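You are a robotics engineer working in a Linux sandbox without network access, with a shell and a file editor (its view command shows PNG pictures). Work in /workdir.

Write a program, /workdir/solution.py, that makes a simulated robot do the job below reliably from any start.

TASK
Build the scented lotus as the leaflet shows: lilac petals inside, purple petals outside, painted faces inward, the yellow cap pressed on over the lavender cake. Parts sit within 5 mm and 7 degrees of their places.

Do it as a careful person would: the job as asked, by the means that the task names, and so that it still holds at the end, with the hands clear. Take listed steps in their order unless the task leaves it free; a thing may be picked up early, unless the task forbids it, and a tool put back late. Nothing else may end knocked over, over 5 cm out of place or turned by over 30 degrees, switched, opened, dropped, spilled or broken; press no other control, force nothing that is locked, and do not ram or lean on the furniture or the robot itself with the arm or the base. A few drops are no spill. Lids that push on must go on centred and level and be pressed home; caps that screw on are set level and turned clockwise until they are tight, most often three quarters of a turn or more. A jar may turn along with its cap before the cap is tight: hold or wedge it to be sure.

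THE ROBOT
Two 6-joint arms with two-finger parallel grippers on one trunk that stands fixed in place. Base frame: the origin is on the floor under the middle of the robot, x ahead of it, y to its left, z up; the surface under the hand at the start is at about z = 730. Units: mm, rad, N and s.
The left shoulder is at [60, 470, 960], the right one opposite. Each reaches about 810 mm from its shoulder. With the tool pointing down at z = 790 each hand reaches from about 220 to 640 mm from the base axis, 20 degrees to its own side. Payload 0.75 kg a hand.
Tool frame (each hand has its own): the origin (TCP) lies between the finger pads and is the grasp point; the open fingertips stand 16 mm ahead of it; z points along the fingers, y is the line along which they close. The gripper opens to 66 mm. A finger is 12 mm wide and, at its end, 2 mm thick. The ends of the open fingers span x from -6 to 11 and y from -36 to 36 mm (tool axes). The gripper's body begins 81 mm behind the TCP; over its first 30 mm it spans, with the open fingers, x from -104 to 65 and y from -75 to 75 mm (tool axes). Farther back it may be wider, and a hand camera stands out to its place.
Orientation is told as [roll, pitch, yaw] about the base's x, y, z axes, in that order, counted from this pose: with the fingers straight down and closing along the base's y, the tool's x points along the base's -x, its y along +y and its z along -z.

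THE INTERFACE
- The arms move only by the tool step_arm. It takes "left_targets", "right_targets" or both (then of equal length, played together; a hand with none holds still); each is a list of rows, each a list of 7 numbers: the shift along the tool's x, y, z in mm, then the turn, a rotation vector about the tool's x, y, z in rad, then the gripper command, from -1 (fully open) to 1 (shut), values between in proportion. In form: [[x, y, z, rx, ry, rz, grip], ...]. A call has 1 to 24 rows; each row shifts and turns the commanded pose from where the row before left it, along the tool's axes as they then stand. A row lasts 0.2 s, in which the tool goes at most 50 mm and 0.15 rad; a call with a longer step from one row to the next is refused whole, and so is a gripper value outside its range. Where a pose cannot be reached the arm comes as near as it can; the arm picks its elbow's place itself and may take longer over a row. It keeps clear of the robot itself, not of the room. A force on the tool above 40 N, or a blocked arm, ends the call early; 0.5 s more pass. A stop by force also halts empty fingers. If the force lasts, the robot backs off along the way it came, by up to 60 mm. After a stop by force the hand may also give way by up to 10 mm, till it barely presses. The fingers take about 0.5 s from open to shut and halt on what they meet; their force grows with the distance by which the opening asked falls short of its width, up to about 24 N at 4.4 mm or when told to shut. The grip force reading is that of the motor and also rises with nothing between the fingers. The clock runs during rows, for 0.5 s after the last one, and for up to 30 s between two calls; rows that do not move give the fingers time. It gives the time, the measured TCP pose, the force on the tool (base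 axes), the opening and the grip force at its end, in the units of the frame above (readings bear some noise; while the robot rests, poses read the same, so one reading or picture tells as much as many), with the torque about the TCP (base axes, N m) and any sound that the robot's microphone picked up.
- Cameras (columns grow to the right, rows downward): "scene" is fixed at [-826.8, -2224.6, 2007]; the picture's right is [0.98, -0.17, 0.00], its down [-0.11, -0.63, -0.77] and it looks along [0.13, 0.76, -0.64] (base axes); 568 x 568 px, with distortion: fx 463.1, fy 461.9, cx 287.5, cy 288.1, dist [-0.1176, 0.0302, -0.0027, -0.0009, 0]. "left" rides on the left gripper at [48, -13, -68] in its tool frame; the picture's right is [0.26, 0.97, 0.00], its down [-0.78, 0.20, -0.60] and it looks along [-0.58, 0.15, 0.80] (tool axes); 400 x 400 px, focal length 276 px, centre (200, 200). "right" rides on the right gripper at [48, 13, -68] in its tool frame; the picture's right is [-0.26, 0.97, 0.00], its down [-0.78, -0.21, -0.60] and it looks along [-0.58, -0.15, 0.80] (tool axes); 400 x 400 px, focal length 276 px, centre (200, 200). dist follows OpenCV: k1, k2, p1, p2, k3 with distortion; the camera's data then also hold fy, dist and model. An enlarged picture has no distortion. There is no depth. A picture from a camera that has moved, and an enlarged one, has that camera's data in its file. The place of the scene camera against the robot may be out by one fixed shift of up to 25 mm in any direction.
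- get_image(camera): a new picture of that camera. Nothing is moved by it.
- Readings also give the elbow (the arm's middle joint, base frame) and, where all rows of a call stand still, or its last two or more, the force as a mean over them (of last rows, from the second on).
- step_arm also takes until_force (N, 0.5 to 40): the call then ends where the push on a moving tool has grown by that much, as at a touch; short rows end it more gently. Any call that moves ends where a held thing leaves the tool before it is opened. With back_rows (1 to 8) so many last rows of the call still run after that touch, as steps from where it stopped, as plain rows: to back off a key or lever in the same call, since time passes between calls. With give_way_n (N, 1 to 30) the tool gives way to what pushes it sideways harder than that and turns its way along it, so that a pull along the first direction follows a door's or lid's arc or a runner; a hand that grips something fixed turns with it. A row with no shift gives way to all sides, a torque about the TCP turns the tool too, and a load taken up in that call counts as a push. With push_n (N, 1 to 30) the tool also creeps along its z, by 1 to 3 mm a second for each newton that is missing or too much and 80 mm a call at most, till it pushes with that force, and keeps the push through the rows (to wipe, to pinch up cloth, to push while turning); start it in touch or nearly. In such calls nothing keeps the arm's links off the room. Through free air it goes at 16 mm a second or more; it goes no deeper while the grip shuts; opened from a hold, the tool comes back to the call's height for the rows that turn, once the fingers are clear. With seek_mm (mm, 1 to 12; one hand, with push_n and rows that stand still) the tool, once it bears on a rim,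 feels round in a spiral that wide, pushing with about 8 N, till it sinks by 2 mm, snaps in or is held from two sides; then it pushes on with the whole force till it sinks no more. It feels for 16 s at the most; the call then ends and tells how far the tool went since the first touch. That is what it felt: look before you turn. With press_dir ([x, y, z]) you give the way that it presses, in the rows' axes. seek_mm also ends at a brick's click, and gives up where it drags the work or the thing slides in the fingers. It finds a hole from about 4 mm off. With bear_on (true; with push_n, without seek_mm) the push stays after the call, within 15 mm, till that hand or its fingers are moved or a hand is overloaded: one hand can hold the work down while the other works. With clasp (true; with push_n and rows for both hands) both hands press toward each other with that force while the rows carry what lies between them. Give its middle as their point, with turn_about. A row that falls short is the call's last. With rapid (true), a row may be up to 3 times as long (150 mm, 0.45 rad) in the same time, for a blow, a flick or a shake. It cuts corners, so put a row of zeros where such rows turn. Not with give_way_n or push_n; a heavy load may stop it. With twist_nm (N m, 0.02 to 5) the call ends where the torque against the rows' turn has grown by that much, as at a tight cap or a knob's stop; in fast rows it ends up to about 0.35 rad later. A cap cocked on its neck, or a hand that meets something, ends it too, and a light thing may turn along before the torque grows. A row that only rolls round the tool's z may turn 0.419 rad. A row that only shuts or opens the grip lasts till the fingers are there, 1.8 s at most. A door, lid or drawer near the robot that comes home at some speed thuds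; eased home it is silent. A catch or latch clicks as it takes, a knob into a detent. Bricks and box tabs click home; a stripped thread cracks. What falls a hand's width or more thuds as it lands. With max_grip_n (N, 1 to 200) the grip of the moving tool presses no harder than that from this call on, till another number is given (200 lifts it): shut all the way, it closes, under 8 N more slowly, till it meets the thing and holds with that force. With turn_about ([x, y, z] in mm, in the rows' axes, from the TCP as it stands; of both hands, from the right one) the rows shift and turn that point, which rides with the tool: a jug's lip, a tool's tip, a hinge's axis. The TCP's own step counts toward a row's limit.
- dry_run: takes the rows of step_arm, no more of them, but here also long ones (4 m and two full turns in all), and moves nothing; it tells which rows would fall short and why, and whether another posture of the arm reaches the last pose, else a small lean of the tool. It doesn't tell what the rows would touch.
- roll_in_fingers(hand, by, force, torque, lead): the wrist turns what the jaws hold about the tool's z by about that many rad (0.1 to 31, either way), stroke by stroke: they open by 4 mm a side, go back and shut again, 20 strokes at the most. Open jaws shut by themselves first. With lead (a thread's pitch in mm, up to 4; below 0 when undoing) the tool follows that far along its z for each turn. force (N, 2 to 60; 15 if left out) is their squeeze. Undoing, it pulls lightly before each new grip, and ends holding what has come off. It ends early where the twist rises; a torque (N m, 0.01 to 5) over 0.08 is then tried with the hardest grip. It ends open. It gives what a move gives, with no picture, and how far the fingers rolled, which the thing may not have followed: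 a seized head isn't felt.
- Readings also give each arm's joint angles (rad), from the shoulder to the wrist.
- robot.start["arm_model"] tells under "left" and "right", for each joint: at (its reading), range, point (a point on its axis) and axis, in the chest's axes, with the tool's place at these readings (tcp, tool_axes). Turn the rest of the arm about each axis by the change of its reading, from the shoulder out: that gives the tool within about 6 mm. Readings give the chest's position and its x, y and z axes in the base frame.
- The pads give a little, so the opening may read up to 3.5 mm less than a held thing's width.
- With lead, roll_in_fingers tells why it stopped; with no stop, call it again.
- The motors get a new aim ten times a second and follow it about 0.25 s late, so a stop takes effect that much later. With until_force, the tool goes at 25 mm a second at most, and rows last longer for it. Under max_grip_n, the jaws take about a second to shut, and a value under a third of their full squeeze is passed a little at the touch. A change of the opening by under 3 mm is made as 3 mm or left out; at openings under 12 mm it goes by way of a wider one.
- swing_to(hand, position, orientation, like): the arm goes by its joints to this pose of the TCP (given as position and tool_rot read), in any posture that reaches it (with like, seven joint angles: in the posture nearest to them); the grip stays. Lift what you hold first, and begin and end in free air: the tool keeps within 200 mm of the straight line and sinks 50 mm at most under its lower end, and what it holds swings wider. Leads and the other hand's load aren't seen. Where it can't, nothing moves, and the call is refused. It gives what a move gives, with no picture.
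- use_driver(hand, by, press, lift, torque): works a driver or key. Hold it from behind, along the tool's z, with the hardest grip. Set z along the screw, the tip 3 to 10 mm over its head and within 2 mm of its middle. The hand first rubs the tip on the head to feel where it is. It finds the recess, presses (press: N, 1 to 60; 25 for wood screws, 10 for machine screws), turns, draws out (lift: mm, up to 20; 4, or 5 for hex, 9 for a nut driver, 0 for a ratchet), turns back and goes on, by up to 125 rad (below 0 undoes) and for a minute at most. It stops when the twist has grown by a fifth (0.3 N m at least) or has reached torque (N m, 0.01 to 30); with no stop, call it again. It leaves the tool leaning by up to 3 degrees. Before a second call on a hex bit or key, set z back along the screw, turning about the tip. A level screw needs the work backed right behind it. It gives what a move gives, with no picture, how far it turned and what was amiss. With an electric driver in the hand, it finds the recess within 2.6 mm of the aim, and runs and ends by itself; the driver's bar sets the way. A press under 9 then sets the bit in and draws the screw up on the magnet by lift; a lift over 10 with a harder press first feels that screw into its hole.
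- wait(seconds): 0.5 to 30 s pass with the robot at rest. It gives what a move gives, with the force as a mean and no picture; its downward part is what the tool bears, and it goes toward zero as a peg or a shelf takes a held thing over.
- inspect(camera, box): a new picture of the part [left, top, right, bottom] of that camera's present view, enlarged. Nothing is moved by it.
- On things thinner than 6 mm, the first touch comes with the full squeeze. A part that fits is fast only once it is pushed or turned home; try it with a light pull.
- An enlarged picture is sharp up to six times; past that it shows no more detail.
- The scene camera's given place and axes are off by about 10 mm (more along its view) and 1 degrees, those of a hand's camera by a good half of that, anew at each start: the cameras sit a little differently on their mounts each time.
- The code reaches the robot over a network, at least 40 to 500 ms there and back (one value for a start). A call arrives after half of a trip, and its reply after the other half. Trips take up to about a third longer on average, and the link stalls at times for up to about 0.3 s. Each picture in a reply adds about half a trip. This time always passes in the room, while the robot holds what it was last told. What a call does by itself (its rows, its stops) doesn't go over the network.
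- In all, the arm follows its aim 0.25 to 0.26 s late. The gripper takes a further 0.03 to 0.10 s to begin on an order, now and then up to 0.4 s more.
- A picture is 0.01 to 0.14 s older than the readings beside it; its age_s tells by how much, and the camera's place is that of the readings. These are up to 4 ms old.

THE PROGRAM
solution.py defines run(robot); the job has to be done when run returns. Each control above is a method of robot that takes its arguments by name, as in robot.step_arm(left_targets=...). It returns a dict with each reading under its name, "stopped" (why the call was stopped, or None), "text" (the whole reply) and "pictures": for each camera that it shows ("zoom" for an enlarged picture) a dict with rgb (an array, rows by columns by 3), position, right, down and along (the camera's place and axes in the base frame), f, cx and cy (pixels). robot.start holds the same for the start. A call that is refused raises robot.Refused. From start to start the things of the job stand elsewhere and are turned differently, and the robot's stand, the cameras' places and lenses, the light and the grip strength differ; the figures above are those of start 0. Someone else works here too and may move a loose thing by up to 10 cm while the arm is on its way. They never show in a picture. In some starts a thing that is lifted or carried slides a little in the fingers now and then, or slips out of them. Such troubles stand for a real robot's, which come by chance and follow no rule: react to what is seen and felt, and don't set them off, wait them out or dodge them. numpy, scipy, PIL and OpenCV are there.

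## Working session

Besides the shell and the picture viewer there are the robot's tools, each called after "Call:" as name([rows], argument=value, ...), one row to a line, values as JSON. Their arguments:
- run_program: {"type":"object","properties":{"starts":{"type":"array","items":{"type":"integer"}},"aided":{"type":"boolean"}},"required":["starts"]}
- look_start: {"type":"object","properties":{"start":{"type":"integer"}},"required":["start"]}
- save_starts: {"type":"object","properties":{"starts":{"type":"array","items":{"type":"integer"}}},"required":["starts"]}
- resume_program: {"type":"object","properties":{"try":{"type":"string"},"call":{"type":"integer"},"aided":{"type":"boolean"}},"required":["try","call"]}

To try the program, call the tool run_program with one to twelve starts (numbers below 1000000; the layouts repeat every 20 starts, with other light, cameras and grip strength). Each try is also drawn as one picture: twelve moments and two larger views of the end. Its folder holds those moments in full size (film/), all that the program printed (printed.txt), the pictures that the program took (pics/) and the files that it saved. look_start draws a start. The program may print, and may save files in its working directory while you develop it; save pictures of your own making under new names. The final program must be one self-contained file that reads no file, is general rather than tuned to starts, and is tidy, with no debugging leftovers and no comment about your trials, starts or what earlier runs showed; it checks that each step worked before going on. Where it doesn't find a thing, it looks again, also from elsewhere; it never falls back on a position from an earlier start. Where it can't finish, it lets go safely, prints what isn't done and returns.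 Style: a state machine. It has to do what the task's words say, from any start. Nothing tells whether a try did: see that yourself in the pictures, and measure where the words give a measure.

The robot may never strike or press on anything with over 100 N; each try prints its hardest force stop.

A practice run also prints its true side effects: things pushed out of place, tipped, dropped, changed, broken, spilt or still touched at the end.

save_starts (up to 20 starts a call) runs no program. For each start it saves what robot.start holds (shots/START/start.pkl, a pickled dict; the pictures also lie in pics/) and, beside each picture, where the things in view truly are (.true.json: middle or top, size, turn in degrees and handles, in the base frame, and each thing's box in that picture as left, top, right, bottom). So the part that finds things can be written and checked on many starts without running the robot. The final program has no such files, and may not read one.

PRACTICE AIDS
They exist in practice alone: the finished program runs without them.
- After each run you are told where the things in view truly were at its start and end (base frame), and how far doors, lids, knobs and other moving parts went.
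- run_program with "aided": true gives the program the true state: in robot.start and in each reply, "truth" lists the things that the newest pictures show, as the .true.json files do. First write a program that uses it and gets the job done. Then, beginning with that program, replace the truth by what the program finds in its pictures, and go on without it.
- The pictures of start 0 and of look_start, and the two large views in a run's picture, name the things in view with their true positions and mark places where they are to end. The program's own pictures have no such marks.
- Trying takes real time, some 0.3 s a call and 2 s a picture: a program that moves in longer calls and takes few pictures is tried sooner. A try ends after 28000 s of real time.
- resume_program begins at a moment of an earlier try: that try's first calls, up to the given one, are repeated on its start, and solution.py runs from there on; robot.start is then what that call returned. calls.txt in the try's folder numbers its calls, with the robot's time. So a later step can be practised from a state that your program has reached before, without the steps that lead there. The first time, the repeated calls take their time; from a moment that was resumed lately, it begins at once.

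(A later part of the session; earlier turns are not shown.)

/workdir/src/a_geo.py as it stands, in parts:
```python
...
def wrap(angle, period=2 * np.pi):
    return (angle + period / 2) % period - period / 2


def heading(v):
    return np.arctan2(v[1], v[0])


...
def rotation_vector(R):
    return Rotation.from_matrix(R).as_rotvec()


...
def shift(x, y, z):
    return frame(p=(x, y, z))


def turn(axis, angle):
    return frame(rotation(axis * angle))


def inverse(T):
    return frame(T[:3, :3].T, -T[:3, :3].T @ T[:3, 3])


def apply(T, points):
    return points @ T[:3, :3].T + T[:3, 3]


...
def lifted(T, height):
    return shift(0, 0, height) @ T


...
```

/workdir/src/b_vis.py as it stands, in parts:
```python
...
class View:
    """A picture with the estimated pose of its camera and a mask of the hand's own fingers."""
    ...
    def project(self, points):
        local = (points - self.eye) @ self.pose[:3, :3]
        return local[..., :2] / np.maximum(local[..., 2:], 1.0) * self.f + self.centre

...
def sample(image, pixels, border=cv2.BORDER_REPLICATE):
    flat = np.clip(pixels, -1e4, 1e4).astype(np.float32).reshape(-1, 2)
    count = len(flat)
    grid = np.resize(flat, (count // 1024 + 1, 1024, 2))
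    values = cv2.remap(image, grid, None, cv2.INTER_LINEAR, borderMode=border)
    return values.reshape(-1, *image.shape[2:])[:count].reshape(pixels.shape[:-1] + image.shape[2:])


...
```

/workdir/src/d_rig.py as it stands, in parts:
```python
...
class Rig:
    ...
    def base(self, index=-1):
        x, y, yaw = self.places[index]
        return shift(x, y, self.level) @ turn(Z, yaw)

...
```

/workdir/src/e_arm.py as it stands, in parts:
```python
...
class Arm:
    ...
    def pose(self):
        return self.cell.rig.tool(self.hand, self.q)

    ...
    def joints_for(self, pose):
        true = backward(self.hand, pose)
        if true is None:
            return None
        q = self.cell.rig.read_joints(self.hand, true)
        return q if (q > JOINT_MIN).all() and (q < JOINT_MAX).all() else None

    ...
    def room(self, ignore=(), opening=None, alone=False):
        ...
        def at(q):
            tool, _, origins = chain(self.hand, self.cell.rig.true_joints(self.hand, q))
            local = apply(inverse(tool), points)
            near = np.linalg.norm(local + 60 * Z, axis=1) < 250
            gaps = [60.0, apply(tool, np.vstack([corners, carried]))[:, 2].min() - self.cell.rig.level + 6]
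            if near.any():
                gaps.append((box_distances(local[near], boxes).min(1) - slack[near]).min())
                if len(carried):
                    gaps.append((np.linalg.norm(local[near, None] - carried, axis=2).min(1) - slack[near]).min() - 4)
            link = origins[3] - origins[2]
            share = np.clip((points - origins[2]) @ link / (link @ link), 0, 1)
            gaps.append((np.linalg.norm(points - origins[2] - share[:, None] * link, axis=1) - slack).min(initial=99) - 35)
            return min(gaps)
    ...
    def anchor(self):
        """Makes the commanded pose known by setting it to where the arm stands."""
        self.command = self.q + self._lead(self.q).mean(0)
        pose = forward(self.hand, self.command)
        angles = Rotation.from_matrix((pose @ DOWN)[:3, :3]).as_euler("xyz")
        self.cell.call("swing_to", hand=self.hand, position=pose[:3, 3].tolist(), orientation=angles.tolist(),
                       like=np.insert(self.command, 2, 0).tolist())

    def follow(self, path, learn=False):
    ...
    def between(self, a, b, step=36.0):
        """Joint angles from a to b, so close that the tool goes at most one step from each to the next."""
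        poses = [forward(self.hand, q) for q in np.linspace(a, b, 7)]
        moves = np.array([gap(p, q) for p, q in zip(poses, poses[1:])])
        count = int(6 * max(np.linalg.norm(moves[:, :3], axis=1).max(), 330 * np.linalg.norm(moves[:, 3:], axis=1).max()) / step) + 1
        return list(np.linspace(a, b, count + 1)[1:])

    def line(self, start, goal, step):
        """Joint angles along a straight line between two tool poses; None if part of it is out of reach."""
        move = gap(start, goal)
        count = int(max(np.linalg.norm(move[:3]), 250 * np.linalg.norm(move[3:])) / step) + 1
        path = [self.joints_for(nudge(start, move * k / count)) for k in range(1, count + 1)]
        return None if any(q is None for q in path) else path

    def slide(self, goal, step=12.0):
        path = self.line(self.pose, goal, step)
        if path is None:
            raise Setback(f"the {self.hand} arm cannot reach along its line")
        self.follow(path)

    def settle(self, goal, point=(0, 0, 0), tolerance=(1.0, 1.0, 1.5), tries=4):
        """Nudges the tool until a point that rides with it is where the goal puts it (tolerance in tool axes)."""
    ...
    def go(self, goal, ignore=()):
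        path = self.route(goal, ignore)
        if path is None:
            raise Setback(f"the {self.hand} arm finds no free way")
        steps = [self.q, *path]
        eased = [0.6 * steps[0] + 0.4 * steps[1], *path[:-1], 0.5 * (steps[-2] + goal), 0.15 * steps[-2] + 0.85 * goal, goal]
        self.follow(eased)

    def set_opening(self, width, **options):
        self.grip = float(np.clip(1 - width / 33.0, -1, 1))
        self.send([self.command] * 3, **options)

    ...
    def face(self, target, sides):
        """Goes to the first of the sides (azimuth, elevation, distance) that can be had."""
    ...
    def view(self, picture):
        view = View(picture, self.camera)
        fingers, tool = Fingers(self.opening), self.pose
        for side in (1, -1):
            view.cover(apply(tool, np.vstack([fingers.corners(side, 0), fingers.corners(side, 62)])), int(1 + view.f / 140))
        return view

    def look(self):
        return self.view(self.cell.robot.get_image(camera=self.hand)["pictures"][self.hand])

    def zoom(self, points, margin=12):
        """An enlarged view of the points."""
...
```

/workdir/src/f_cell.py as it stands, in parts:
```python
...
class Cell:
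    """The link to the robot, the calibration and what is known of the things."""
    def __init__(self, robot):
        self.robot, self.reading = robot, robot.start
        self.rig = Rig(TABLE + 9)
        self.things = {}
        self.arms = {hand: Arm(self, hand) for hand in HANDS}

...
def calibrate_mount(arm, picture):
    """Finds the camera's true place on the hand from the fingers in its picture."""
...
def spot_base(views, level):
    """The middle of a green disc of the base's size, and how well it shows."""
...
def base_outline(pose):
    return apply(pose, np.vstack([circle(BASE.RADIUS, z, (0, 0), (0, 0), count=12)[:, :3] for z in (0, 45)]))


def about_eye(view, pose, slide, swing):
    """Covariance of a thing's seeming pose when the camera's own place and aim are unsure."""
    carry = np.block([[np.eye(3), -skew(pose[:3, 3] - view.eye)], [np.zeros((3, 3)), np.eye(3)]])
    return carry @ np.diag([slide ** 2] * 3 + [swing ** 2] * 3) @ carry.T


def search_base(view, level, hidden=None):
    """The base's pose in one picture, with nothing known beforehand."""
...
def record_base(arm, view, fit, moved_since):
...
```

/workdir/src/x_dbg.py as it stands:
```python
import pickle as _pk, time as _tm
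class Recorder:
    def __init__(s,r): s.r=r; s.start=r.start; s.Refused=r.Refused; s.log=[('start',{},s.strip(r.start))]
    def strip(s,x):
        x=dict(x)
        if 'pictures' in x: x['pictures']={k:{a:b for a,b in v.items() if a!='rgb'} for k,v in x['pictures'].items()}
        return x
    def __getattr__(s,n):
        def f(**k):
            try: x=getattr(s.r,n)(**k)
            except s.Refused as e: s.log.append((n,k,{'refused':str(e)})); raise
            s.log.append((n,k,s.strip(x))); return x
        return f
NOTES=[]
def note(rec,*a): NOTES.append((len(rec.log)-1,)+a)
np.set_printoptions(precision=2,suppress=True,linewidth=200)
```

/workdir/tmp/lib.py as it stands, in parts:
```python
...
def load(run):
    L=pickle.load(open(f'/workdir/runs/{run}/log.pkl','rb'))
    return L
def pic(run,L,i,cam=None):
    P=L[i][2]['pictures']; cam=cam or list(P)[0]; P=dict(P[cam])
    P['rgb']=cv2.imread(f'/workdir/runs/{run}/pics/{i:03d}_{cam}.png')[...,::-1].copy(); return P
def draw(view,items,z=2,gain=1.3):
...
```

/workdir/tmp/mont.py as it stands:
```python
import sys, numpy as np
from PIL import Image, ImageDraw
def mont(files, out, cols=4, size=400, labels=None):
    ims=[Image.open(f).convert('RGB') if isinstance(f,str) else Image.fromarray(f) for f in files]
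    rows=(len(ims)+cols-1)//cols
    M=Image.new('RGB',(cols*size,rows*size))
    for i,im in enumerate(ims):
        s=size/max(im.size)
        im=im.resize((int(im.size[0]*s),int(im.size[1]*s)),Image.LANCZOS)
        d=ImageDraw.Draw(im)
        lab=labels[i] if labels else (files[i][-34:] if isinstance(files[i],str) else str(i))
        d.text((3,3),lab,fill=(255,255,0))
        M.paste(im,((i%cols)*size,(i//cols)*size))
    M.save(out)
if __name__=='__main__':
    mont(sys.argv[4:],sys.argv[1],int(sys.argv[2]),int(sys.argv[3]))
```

```bash
cd /workdir && sed -i 's/\[:, 2\].min() - self.cell.rig.level + 6\]/[:, 2].min() - self.cell.rig.level - self.cell.unseen + 6]/' src/e_arm.py && sed -i 's/        self.things = {}/        self.things = {}\n        self.unseen = 165.0/' src/f_cell.py && cat > dev/common.py <<'E'
def survey(c,rec):
    for h,a in c.arms.items():
        print('mount',h,calibrate_mount(a,rec.start['pictures'][h]))
    centre,_=spot_base([a.view(rec.start['pictures'][h]) for h,a in c.arms.items()],739)
    for a in c.arms.values(): a.anchor()
    first=True
    for h,a in c.arms.items():
        az=heading(SHOULDER[h]-centre); home=a.q
        for k,(da,el,d) in enumerate(((0,68,300),(45,55,340),(-40,60,320))):
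            ok=a.face(centre+25*Z,[(az+rad(da*f),rad(el+e),d+dd) for f in(1,.7,.4) for e,dd in((0,0),(-8,30),(-14,60))])
            if not ok: print('no view',h,k); continue
            v=a.look()
            if k==0:
                fit=search_base(v,c.rig.level); pose=fit.pose
                if not first:
                    yaw=c.rig.places[-1][2]; pose=pose@turn(Z,rad(72)*round((yaw-heading(pose[:,0]))/rad(72)))
            else:
                g=c.rig.base(); fit=Fit([v],BASE,g,about_eye(v,g,10,.04),[6,5,4,3,2,1.5,1]); pose=fit.pose
            z=a.zoom(base_outline(pose)); f2=Fit([z],BASE,pose,about_eye(z,pose,10,.04),[1.5,1,.7,.5,.35])
            note(rec,'base',h,a.q,inverse(z.pose)@f2.pose,f2.info)
            record_base(a,z,f2,first); first=False; centre=c.rig.base()[:3,3]
            print(h,k,round(fit.match,2),round(f2.match,2),c.rig.places[-1]*[1,1,57.3],round(c.rig.level,1))
        a.go(a.joints_for(shift(270,-SIDE[h]*260,1090)@DOWN))
    for h in HANDS: print(h,c.rig.state[h]*np.r_[[57.3]*10,1,1,1,[57.3]*3])
def petal_points(L,W):
    return np.array([[0,y*W/2*min(1,2.2*(L-z)/L+.05,.5+z/80),z] for z in np.linspace(0,L,15) for y in(-1,-.5,0,.5,1)])
def from_truth(c,rec):
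    T={}
    for n,k,r in rec.log:
        for x in r.get('truth',[]): T.setdefault((x['name'],tuple(np.round(np.array(x['centre'])/15))),x)
    b=[x for x in T.values() if 'base' in x['name']][0]['centre']; off=np.array([b[0]-465,b[1]-30,0]); P={}
    for i in range(5):
        P['lilac%d'%i]=shift(*(off+[308+60*i,255+37*i,743])); P['purple%d'%i]=shift(*(off+[301+60*i,-195-37*i,743]))
    for n,p in P.items(): c.things[n]=apply(p,petal_points(*((134,43) if 'lilac' in n else (164,54))))
    c.things['base']=base_outline(c.rig.base()); c.unseen=0
    return P
def grip_frame(height,phi,flip):
    return shift(0,0,height)@turn(Z,flip*np.pi/2)@DOWN@turn(Y,phi)@shift(-3.5,0,-8)
def sight(a,c,rec,moved=True):
    g=c.rig.base(); v=a.look(); fit=Fit([v],BASE,g,about_eye(v,g,4,.01)+np.diag([9,9,0,0,0,.002]),[4,3,2,1.5,1,.7])
    z=a.zoom(base_outline(fit.pose)); f2=Fit([z],BASE,fit.pose,about_eye(z,g,4,.01),[1,.7,.5,.35])
    note(rec,'base',a.hand,a.q,inverse(z.pose)@f2.pose,f2.info)
    print(' sight',a.hand,round(fit.match,2),round(f2.match,2),gap(g,f2.pose)*[1,1,1,57,57,57]); record_base(a,z,f2,moved)
E
cat > dev/e6.py <<'E'
def run(robot):
    rec=Recorder(robot); c=Cell(rec)
    try:
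        survey(c,rec); P=from_truth(c,rec)
        for h,name,L,W,phi,k in(('left','lilac0',134,43,0,4),('right','purple0',164,54,rad(8),7)):
            a=c.arms[h]; o=a.other
            k=min(range(k%2,10,2),key=lambda j:abs(wrap(heading((c.rig.base()@BASE.sockets[j])[:,0])-rad(36*k))))
            G=grip_frame(L-70,phi,1); T=P[name]@G
            a.go(a.joints_for(lifted(T,100))); a.look(); a.set_opening(24)
            a.slide(T); a.settle(T); a.look(); a.set_opening(0); print('grip',a.opening,c.reading[h+'_grasp_force'])
            H=inverse(a.pose)@P[name]; a.load=apply(H,petal_points(L,W)); del c.things[name]
            a.slide(lifted(a.pose,45),5); print('lift',a.opening,c.reading[h+'_wrist_force']); a.look()
            foot=apply(H,np.array([[0,y,z] for y in(-16,16) for z in(0,35)]))
            a.zoom(apply(a.pose,foot)); note(rec,'own',h,a.q,H)
            for yaw in(0,180):
                S=shift(400,-SIDE[h]*40,850)@turn(Z,rad(yaw+SIDE[h]*-50))
                q=a.joints_for(S@inverse(H))
                if q is None: print('no show',yaw); continue
                a.go(q)
                for da,el in((0,15),(-SIDE[h]*40,30)):
                    if not o.face(apply(S,L/2*Z),[(rad(180+SIDE[h]*-50+da),rad(el+e),d) for e in(0,10,20) for d in(250,290)]): print('no face'); continue
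                    o.look()
                    for z0,z1 in((0,L),(0,45)):
                        o.zoom(apply(a.pose@H,np.array([[0,y,z] for y in(-W/2,W/2) for z in(z0,z1)]))); note(rec,'show',o.hand,o.camera,a.pose@H)
                if yaw==0: o.go(o.joints_for(shift(270,-SIDE[o.hand]*260,1090)@DOWN))
            o.go(o.joints_for(shift(270,-SIDE[o.hand]*260,1090)@DOWN))
            at=lambda z: c.rig.base()@BASE.sockets[k]@shift(0,0,z)@inverse(H)
            a.go(a.joints_for(at(30))); sight(a,c,rec,False); a.slide(at(4),6); a.settle(at(4),H[:3,3]); sight(a,c,rec,False); a.settle(at(4),H[:3,3],(.6,.6,1.5))
            m=(c.rig.base()@BASE.sockets[k])[:3,3]
            print('obs',o.face(m,[(rad(190 if h=='left' else 175),rad(e),d) for e in(25,35,45) for d in(260,320)]))
            cube=m+np.array([[x,y,z] for x in(-25,25) for y in(-25,25) for z in(-20,30)])
            a.zoom(apply(a.pose,foot)); o.zoom(cube)
            for z in (-2,-8,-14,-20,-26,-32,-38,-44,-50):
                q=a.joints_for(at(z)); a.follow(a.between(a.q,q,4))
                e=inverse(c.rig.base()@BASE.sockets[k])@a.pose@H; S=(c.rig.base()@BASE.sockets[k])[:3,:3]
                F=S.T@c.reading[h+'_wrist_force']; print(z,e[:3,3],rotation_vector(e[:3,:3])*57,'F',F,a.opening,[c.reading[x] for x in c.reading if 'sound' in x]); note(rec,'push',h,a.q,a.command)
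                if z in(-8,-26,-38): o.zoom(cube)
                if e[2,3]-z>16: break
            o.zoom(cube); a.slide(a.pose@shift(0,0,-.3)); a.set_opening(14); a.load=None; a.slide(a.pose@H@shift(0,0,95)@inverse(H)); a.set_opening(66)
            o.look(); c.things[name]=apply(c.rig.base()@BASE.sockets[k]@shift(0,0,-28),petal_points(L,W))
            for x in(a,o): x.go(x.joints_for(shift(270,-SIDE[x.hand]*260,1090)@DOWN))
    except Setback as e: print('SETBACK',e); import traceback; traceback.print_exc()
    finally:
        _pk.dump(rec.log,open('log.pkl','wb')); _pk.dump((NOTES,c.rig.__dict__),open('notes.pkl','wb'))
E
cat src/[a-w]_*.py src/x_dbg.py dev/common.py dev/e6.py > solution.py; python3 -c "import solution"
```

```text
(no output)
```

Call:
run_program(starts=[0], aided=true)

```text
start 0: the program ran to its end; ended at 278 s after 153 calls; force stops 0; side effects: none; picture: runs/008_start0/film.png
truly, at the start (base frame, mm): scent cup middle [455.0, 189.0, 752.0], turned 164.0 degrees; lavender cake middle [514.0, 219.0, 754.0], turned 73.0 degrees; lilac petal middle [308.0, 255.0, 810.0], turned -90.0 degrees; lilac petal middle [368.0, 292.0, 810.0], turned -90.0 degrees; lilac petal middle [428.0, 329.0, 810.0], turned -90.0 degrees; lilac petal middle [488.0, 366.0, 810.0], turned -90.0 degrees; lilac petal middle [548.0, 403.0, 810.0], turned -90.0 degrees; purple petal middle [301.0, -195.0, 825.0], turned -90.0 degrees; purple petal middle [361.0, -232.0, 825.0], turned -90.0 degrees; purple petal middle [421.0, -269.0, 825.0], turned -90.0 degrees; purple petal middle [481.0, -306.0, 825.0], turned -90.0 degrees; purple petal middle [541.0, -343.0, 825.0], turned -90.0 degrees; flower heart cap middle [329.0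, -321.0, 754.0], turned -47.0 degrees; lotus base middle [465.0, 30.0, 764.0], turned -90.0 degrees; grey craft board middle [430.0, 30.0, 744.0], turned -90.0 degrees
truly, at the end (base frame, mm): scent cup middle [455.0, 189.0, 752.0], turned 164.0 degrees; lavender cake middle [514.0, 219.0, 754.0], turned 73.0 degrees; lilac petal middle [362.0, 30.0, 752.0], turned -167.0 degrees; lilac petal middle [368.0, 292.0, 810.0], turned -90.0 degrees; lilac petal middle [548.0, 403.0, 810.0], turned -90.0 degrees; purple petal middle [435.0, -75.0, 835.0], turned 163.0 degrees; purple petal middle [358.0, -232.0, 825.0], turned -90.0 degrees; purple petal middle [418.0, -269.0, 825.0], turned -90.0 degrees; purple petal middle [478.0, -306.0, 825.0], turned -90.0 degrees; purple petal middle [538.0, -343.0, 825.0], turned -90.0 degrees; flower heart cap middle [329.0, -321.0, 754.0], turned -47.0 degrees
mount left True
mount right True
left 0 0.74 0.69 [476.32  35.58   1.48] 745.6
left 1 0.72 0.7 [474.39  36.02   0.81] 743.9
left 2 0.74 0.7 [473.77  37.12   0.58] 745.4
right 0 0.74 0.72 [464.8   28.78  -0.62] 745.2
right 1 0.75 0.74 [465.02  28.44  -0.53] 745.0
right 2 0.72 0.7 [464.96  26.96  -0.52] 743.0
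left [ 1.28 -0.11 -0.   -1.49 -1.9  -0.95  0.04 -0.02 -0.24  0.12  1.49  0.3   1.88  0.02 -0.36 -0.47]
right [-0.68 -0.83  0.85  1.26 -0.37 -0.89 -0.03  0.06 -0.2  -0.03  3.95 -4.66 -6.9   0.38 -0.05 -0.22]
grip 3.2 23.5
lift 2.9 [-0.3, -0.9, -5.3]
 sight left 0.69 0.63 [ 0.53 -1.06 -0.61  0.01  0.04  0.03]
 sight left 0.72 0.66 [-0.16 -0.09 -1.58  0.11  0.04 -0.05]
obs True
-2 [ 3.4  -0.01 -2.57] [-0.03 -0.4  -0.07] F [ 6.19 -1.55  4.49] 2.9 []
-8 [-1.51  0.78 -2.9 ] [0.07 0.34 0.28] F [ 9.1  -1.19  9.29] 3.2 []
-14 [-5.86  1.24 -3.67] [0.12 1.1  0.19] F [ 9.62 -1.03 15.23] 3.6 []
-20 [-7.87  1.7  -3.47] [0.4  1.37 0.07] F [10.03 -2.6  22.48] 4.0 []
grip 3.2 23.8
lift 2.9 [-0.6, -1.3, -4.7]
no show 0
 sight right 0.69 0.69 [ 0.47 -0.69 -0.59 -0.07  0.19 -0.1 ]
 sight right 0.71 0.7 [ 1.31 -0.71 -0.18 -0.04 -0.09 -0.18]
obs True
-2 [-0.29  2.1  -1.98] [ 0.34  0.02 -0.27] F [ 5.86 -2.34  6.61] 2.9 []
-8 [ 0.08  2.4  -7.45] [ 0.29  0.08 -0.27] F [ 3.9  -1.87  5.27] 2.9 []
-14 [  0.25   2.39 -14.23] [ 0.17 -0.05 -0.29] F [ 5.77 -2.44  5.02] 2.9 []
-20 [ -1.01   3.25 -17.91] [ 0.35  0.13 -0.14] F [ 5.84 -2.44  7.3 ] 2.9 []
-26 [ -5.12   2.77 -19.08] [0.29 0.77 0.09] F [ 7.29 -3.83 19.18] 3.2 []
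-32 [ -8.51   6.16 -19.66] [ 0.74  0.94 -0.03] F [ 9.46 -7.02 29.26] 3.6 []
-38 [-11.64   9.18 -21.51] [ 1.02  1.41 -0.17] F [12.16 -9.11 34.01] 4.0 []
```

```bash
cd /workdir; ls runs/008_start0/pics | grep png | tr '\n' ' '; F=$(ls runs/008_start0/pics/*.png | tail -n +16); python3 tmp/mont.py tmp/m.png 5 360 $(echo "$F" | head -25); python3 tmp/mont.py tmp/m2.png 5 360 $(echo "$F" | tail -n +26)
```

```text
000_left.png 000_right.png 000_scene.png 005_left.png 006_zoom.png 010_left.png 011_zoom.png 015_left.png 016_zoom.png 021_right.png 022_zoom.png 025_right.png 026_zoom.png 028_right.png 029_zoom.png 034_left.png 042_left.png 046_left.png 047_zoom.png 056_right.png 057_zoom.png 058_zoom.png 061_right.png 062_zoom.png 063_zoom.png 073_right.png 074_zoom.png 075_zoom.png 079_right.png 080_zoom.png 081_zoom.png 086_left.png 087_zoom.png 094_left.png 095_zoom.png 104_zoom.png 105_zoom.png 108_zoom.png 112_zoom.png 117_right.png 125_right.png 130_right.png 134_right.png 135_zoom.png 140_left.png 141_zoom.png 142_zoom.png 144_left.png 145_zoom.png 146_zoom.png 152_right.png 153_zoom.png 157_right.png 158_zoom.png 162_zoom.png 163_zoom.png 167_zoom.png 171_zoom.png 174_zoom.png 175_zoom.png 181_left.png 
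```

View /workdir/tmp/m.png

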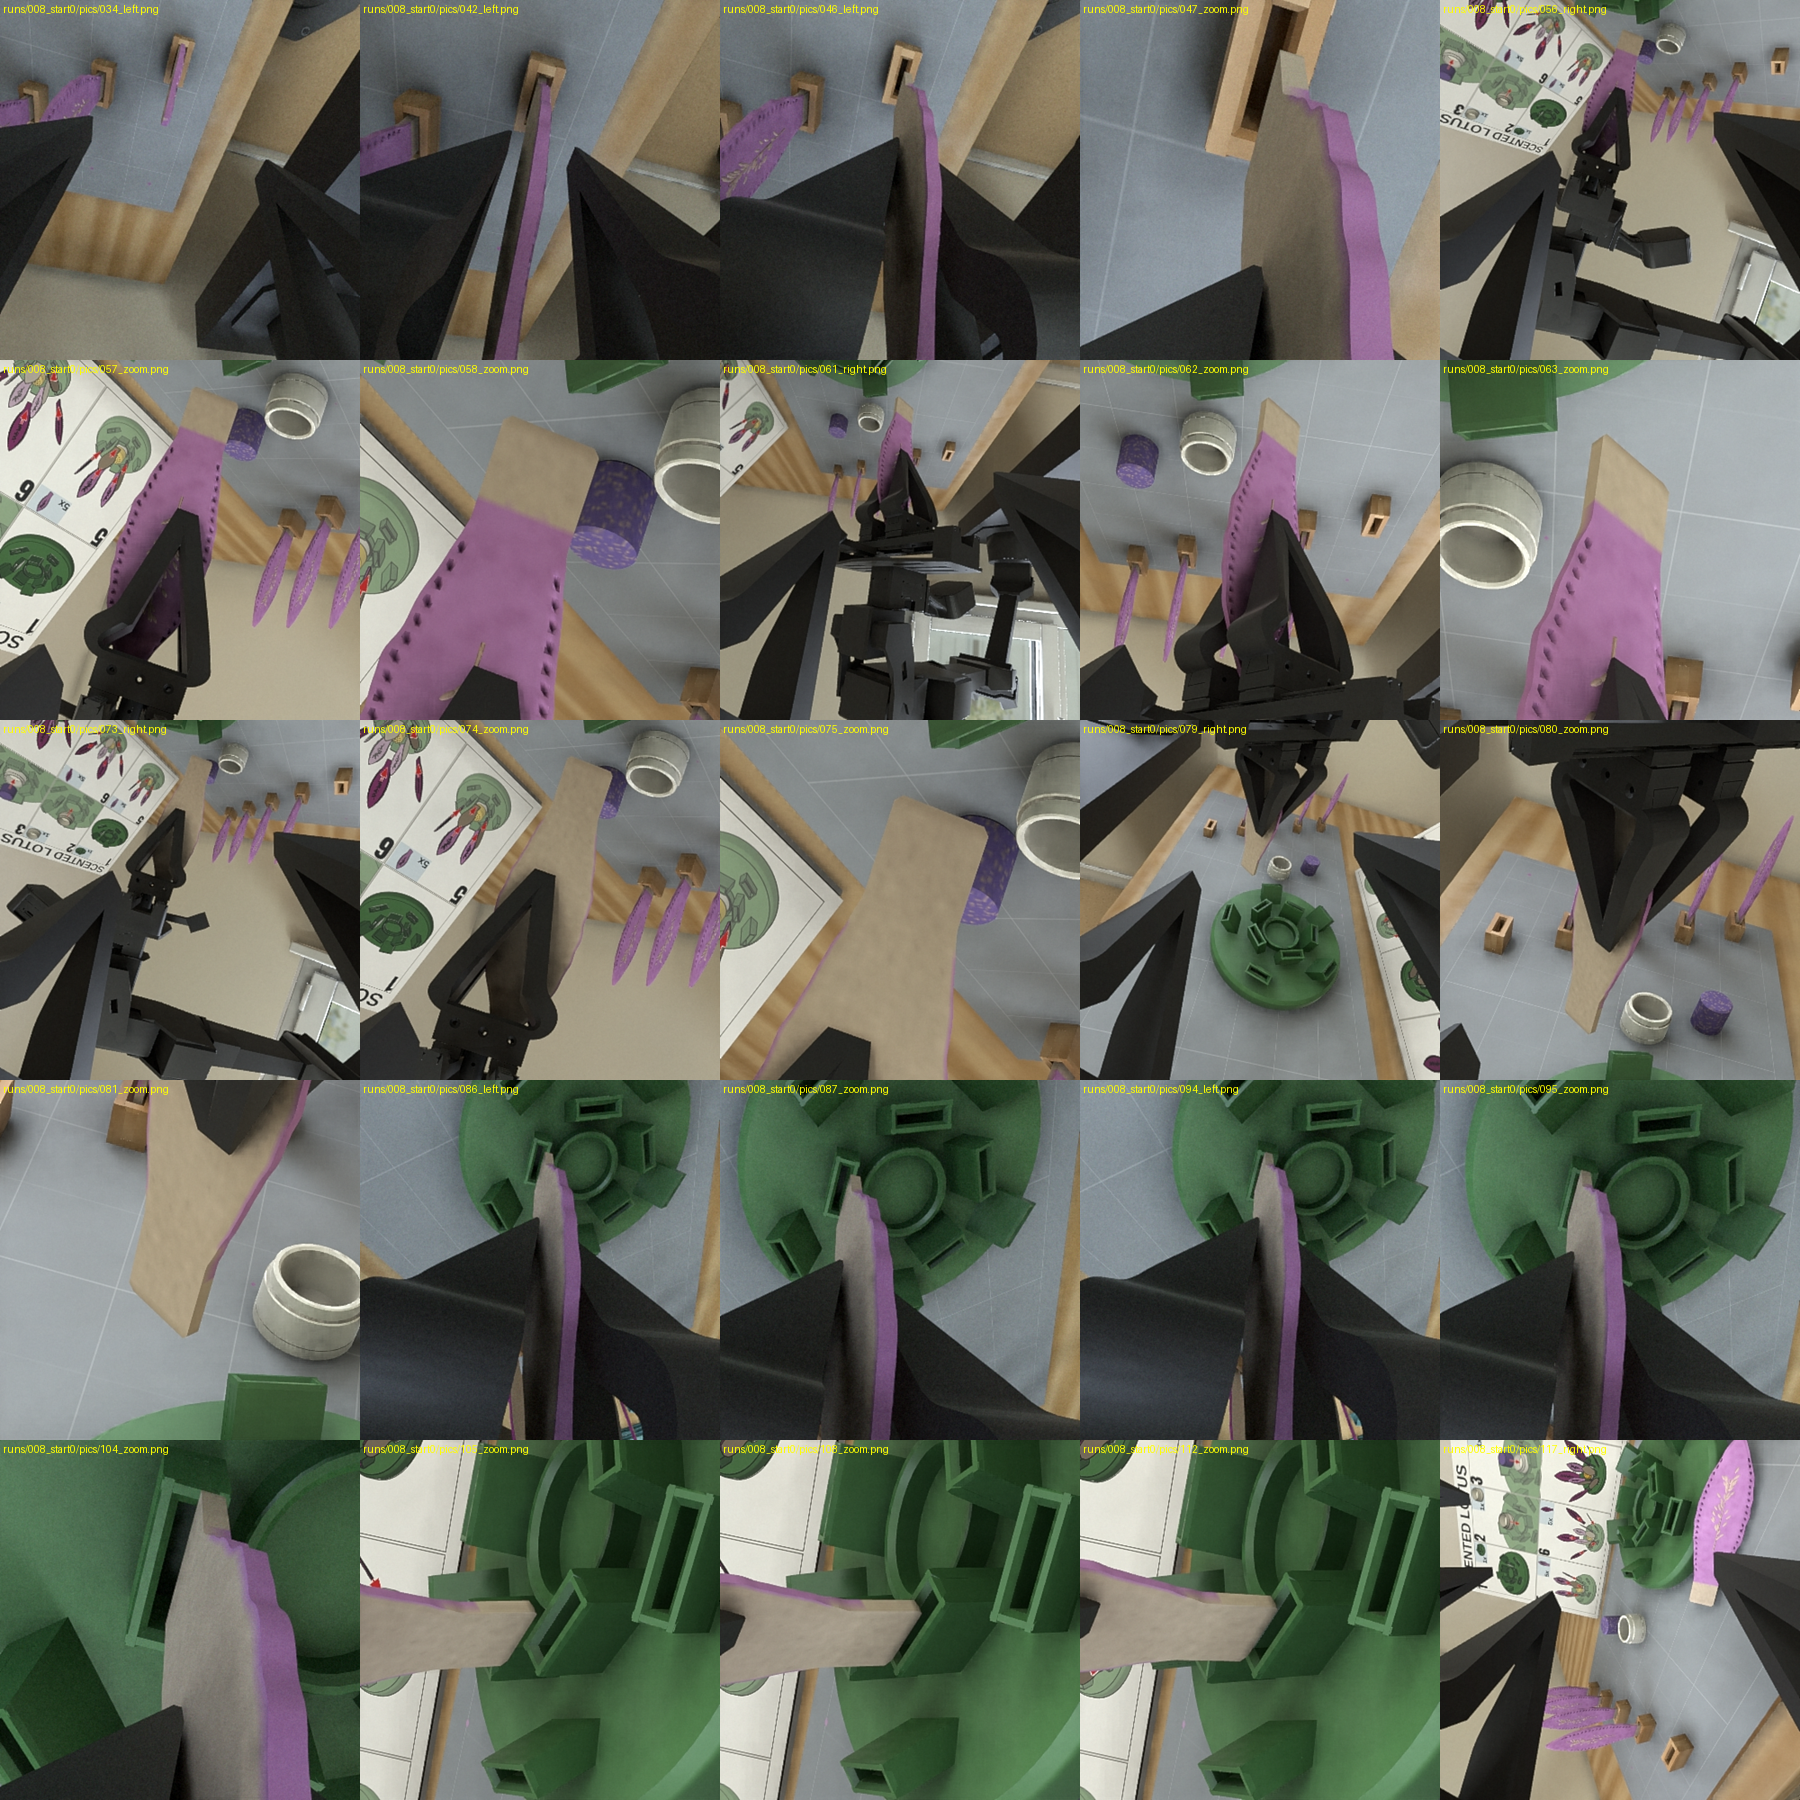

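View /workdir/tmp/m2.png

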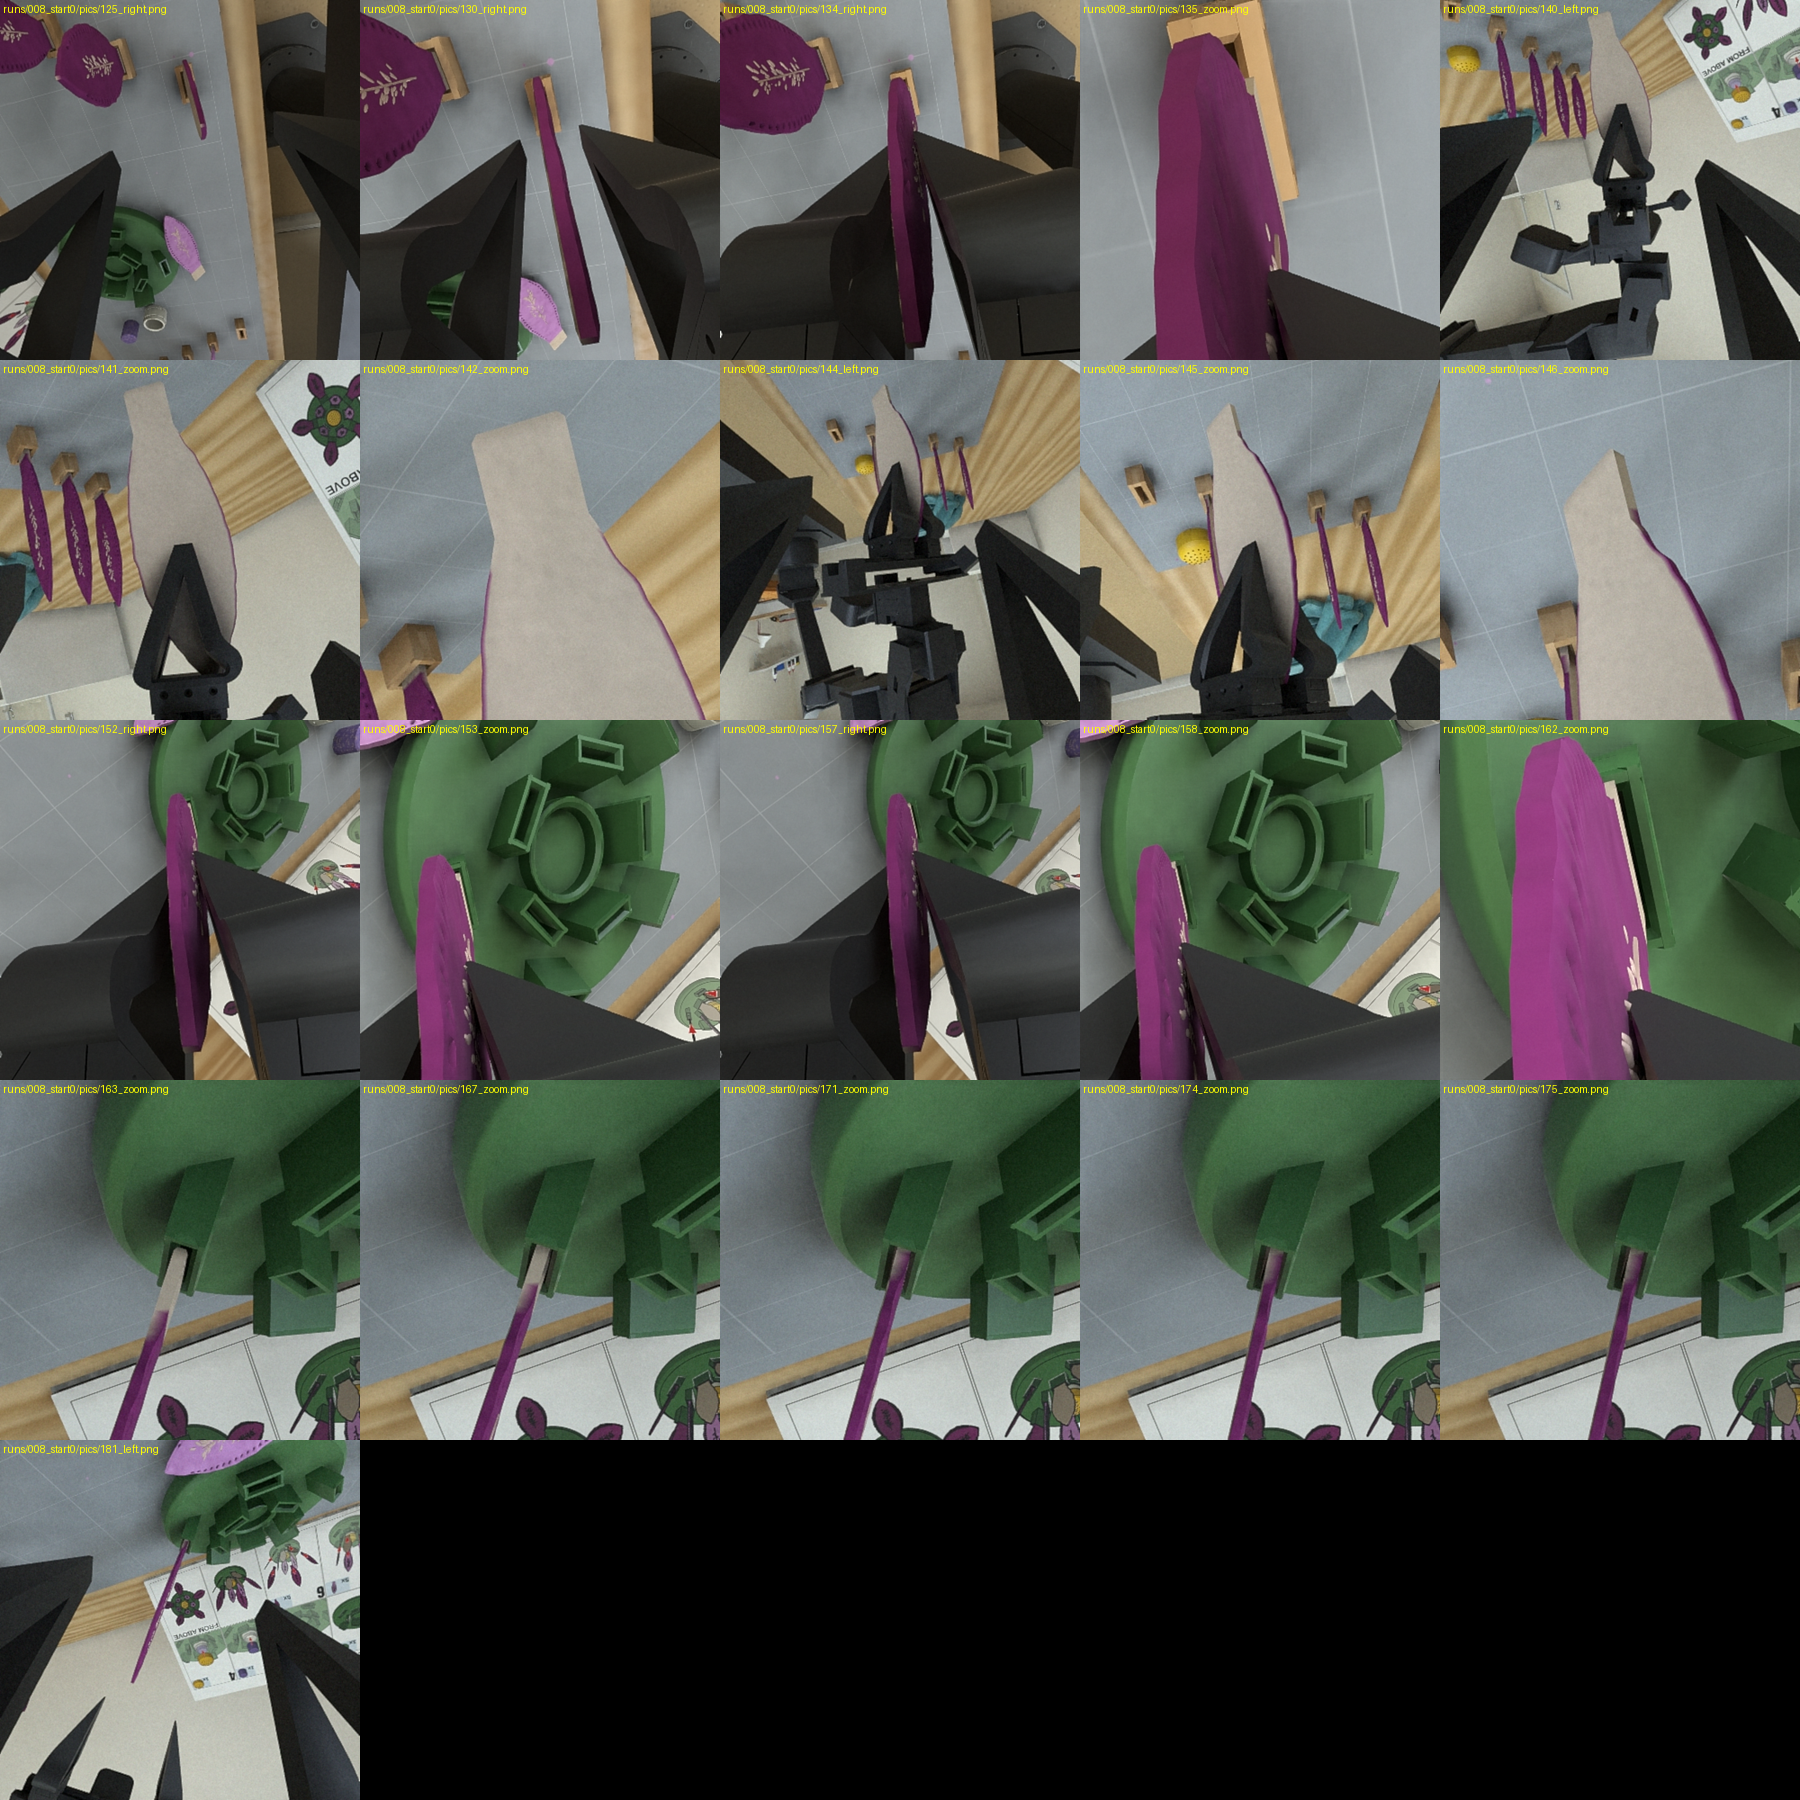

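```bash
cd /workdir; cat > tmp/t.py <<'E'
exec(open('/workdir/tmp/lib.py').read())
run='008_start0'; L=load(run); N,rig=pickle.load(open(f'runs/{run}/notes.pkl','rb'))
ims=[]
for n in N:
    if n[1]=='show' and n[0] in(57,74,141,58,75,142):
        v=View(pic(run,L,n[0]),n[3]); s=5
        y,z=np.meshgrid(np.arange(-40,40,1/s),np.arange(170,-10,-1/s))
        im=sample(v.rgb,v.project(apply(n[4],np.dstack([0*y,y,z]))),cv2.BORDER_CONSTANT).astype(np.uint8)
        for zz in range(0,170,10): cv2.line(im,(0,(170-zz)*s),(12,(170-zz)*s),(255,255,0))
        for yy in range(-30,40,10): cv2.line(im,((yy+40)*s,880),((yy+40)*s,900),(255,255,0))
        ims.append(im)
cv2.imwrite('tmp/m.png',np.hstack(ims)[...,::-1])
E
python3 tmp/t.py
```

```text
(no output)
```

View /workdir/tmp/m.png

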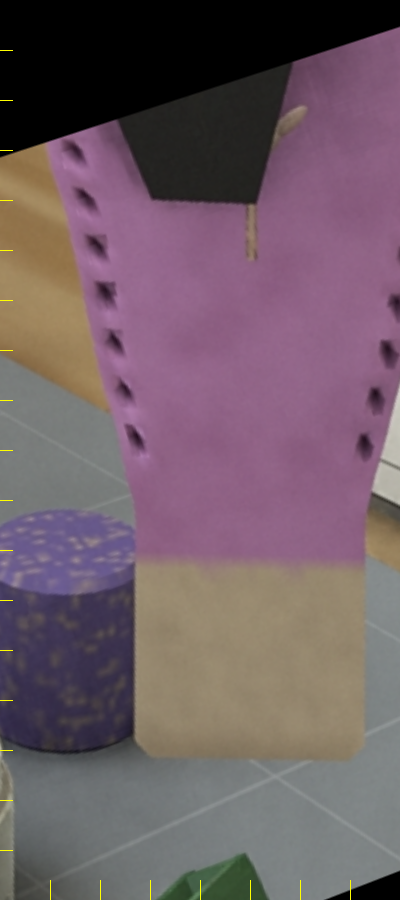

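View /workdir/runs/008_start0/film.png

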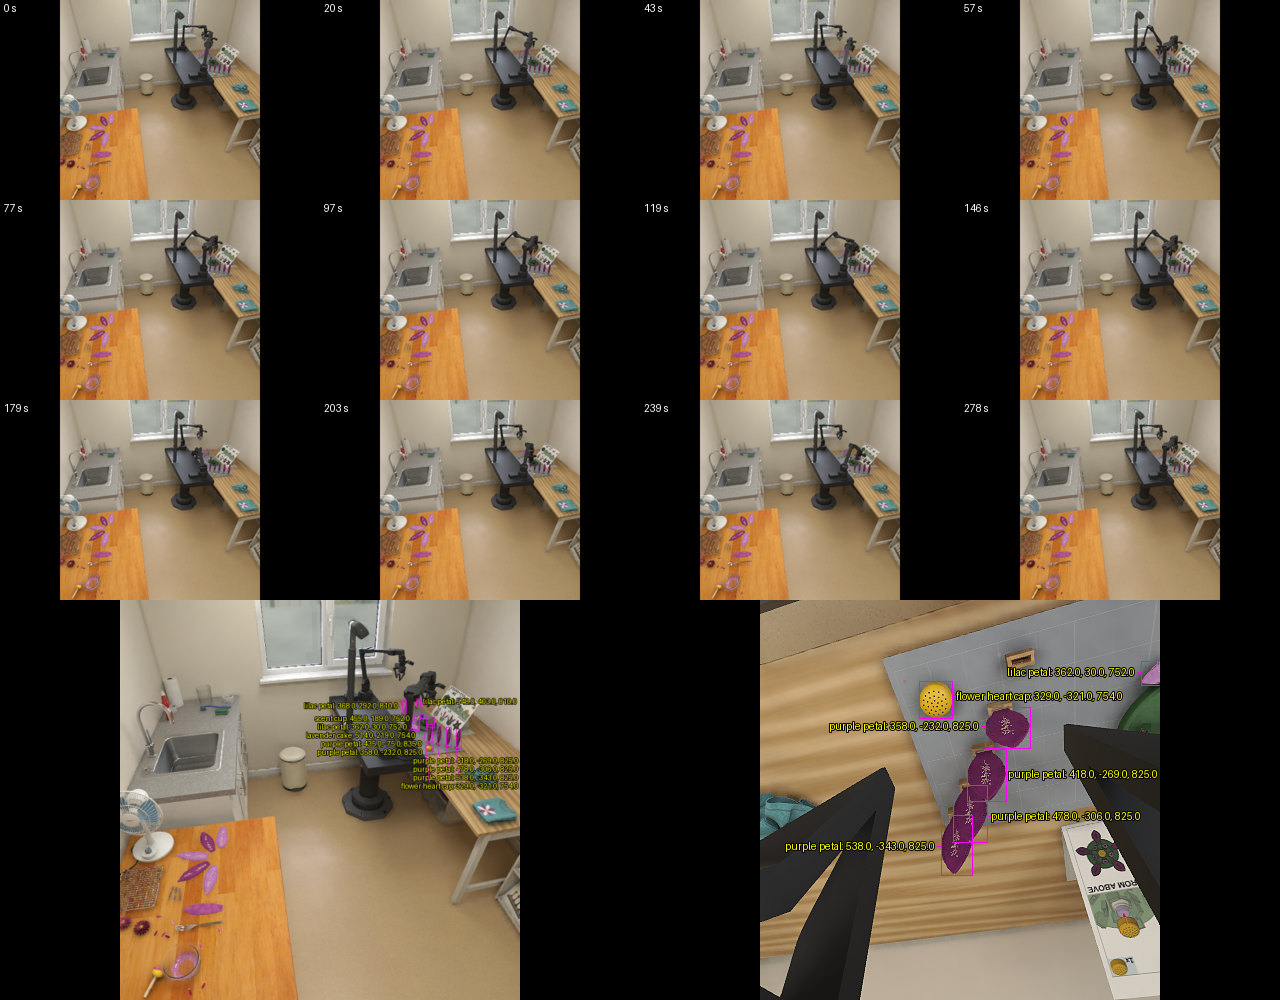

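```bash
cd /workdir; python3 - <<'E'
s=open('tmp/lib.py').read()
s=s.replace('''    return L
''','''    F=sorted([f for f in glob.glob(f'/workdir/runs/{run}/pics/*.png') if not os.path.basename(f).startswith('000_')],key=lambda f:int(os.path.basename(f).split('_')[0])); k=0
    for i,(n,a,r) in enumerate(L):
        for cam,P in r.get('pictures',{}).items():
            if i==0: P['file']=f'/workdir/runs/{run}/pics/000_{cam}.png'
            elif k<len(F): P['file']=F[k]; k+=1
    return L
''').replace("cv2.imread(f'/workdir/runs/{run}/pics/{i:03d}_{cam}.png')","cv2.imread(P['file'])")
open('tmp/lib.py','w').write(s)
E
cat > tmp/t.py <<'E'
exec(open('/workdir/tmp/lib.py').read())
run='008_start0'; L=load(run); N,rig=pickle.load(open(f'runs/{run}/notes.pkl','rb'))
ims=[]; print(len(L))
for n in N:
    if n[1]=='show':
        P=pic(run,L,n[0]); print(n[0],P['file'],P['f'])
        if int(P['file'][-12:-9]) not in(57,74,141,142): continue
        v=View(P,n[3]); s=5
        y,z=np.meshgrid(np.arange(-40,40,1/s),np.arange(170,-10,-1/s))
        im=sample(v.rgb,v.project(apply(n[4],np.dstack([0*y,y,z]))),cv2.BORDER_CONSTANT).astype(np.uint8)
        for zz in range(0,170,10): cv2.line(im,(0,(170-zz)*s),(12,(170-zz)*s),(255,255,0))
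        for yy in range(-30,40,10): cv2.line(im,((yy+40)*s,880),((yy+40)*s,900),(255,255,0))
        ims.append(im)
cv2.imwrite('tmp/m.png',np.hstack(ims)[...,::-1])
E
python3 tmp/t.py; sed -n 1,14p runs/008_start0/calls.txt; tail -2 runs/008_start0/calls.txt
```

```text
154
45 /workdir/runs/008_start0/pics/057_zoom.png 586.7
46 /workdir/runs/008_start0/pics/058_zoom.png 1212.2
49 /workdir/runs/008_start0/pics/062_zoom.png 596.3
50 /workdir/runs/008_start0/pics/063_zoom.png 1186.1
58 /workdir/runs/008_start0/pics/074_zoom.png 586.7
59 /workdir/runs/008_start0/pics/075_zoom.png 1212.2
63 /workdir/runs/008_start0/pics/080_zoom.png 586.7
64 /workdir/runs/008_start0/pics/081_zoom.png 1313.2
115 /workdir/runs/008_start0/pics/141_zoom.png 485.9
116 /workdir/runs/008_start0/pics/142_zoom.png 1137.2
119 /workdir/runs/008_start0/pics/145_zoom.png 492.4
120 /workdir/runs/008_start0/pics/146_zoom.png 1060.6
1 1.0 s swing_to
2 1.8 s swing_to
3 5.2 s step_arm
4 5.3 s get_image
5 5.8 s inspect
6 11.7 s step_arm
7 14.1 s step_arm
8 14.2 s get_image
9 14.5 s inspect
10 20.1 s step_arm
11 22.3 s step_arm
12 22.4 s get_image
13 22.6 s inspect
14 28.4 s step_arm
152 273.5 s step_arm
153 277.8 s step_arm
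```

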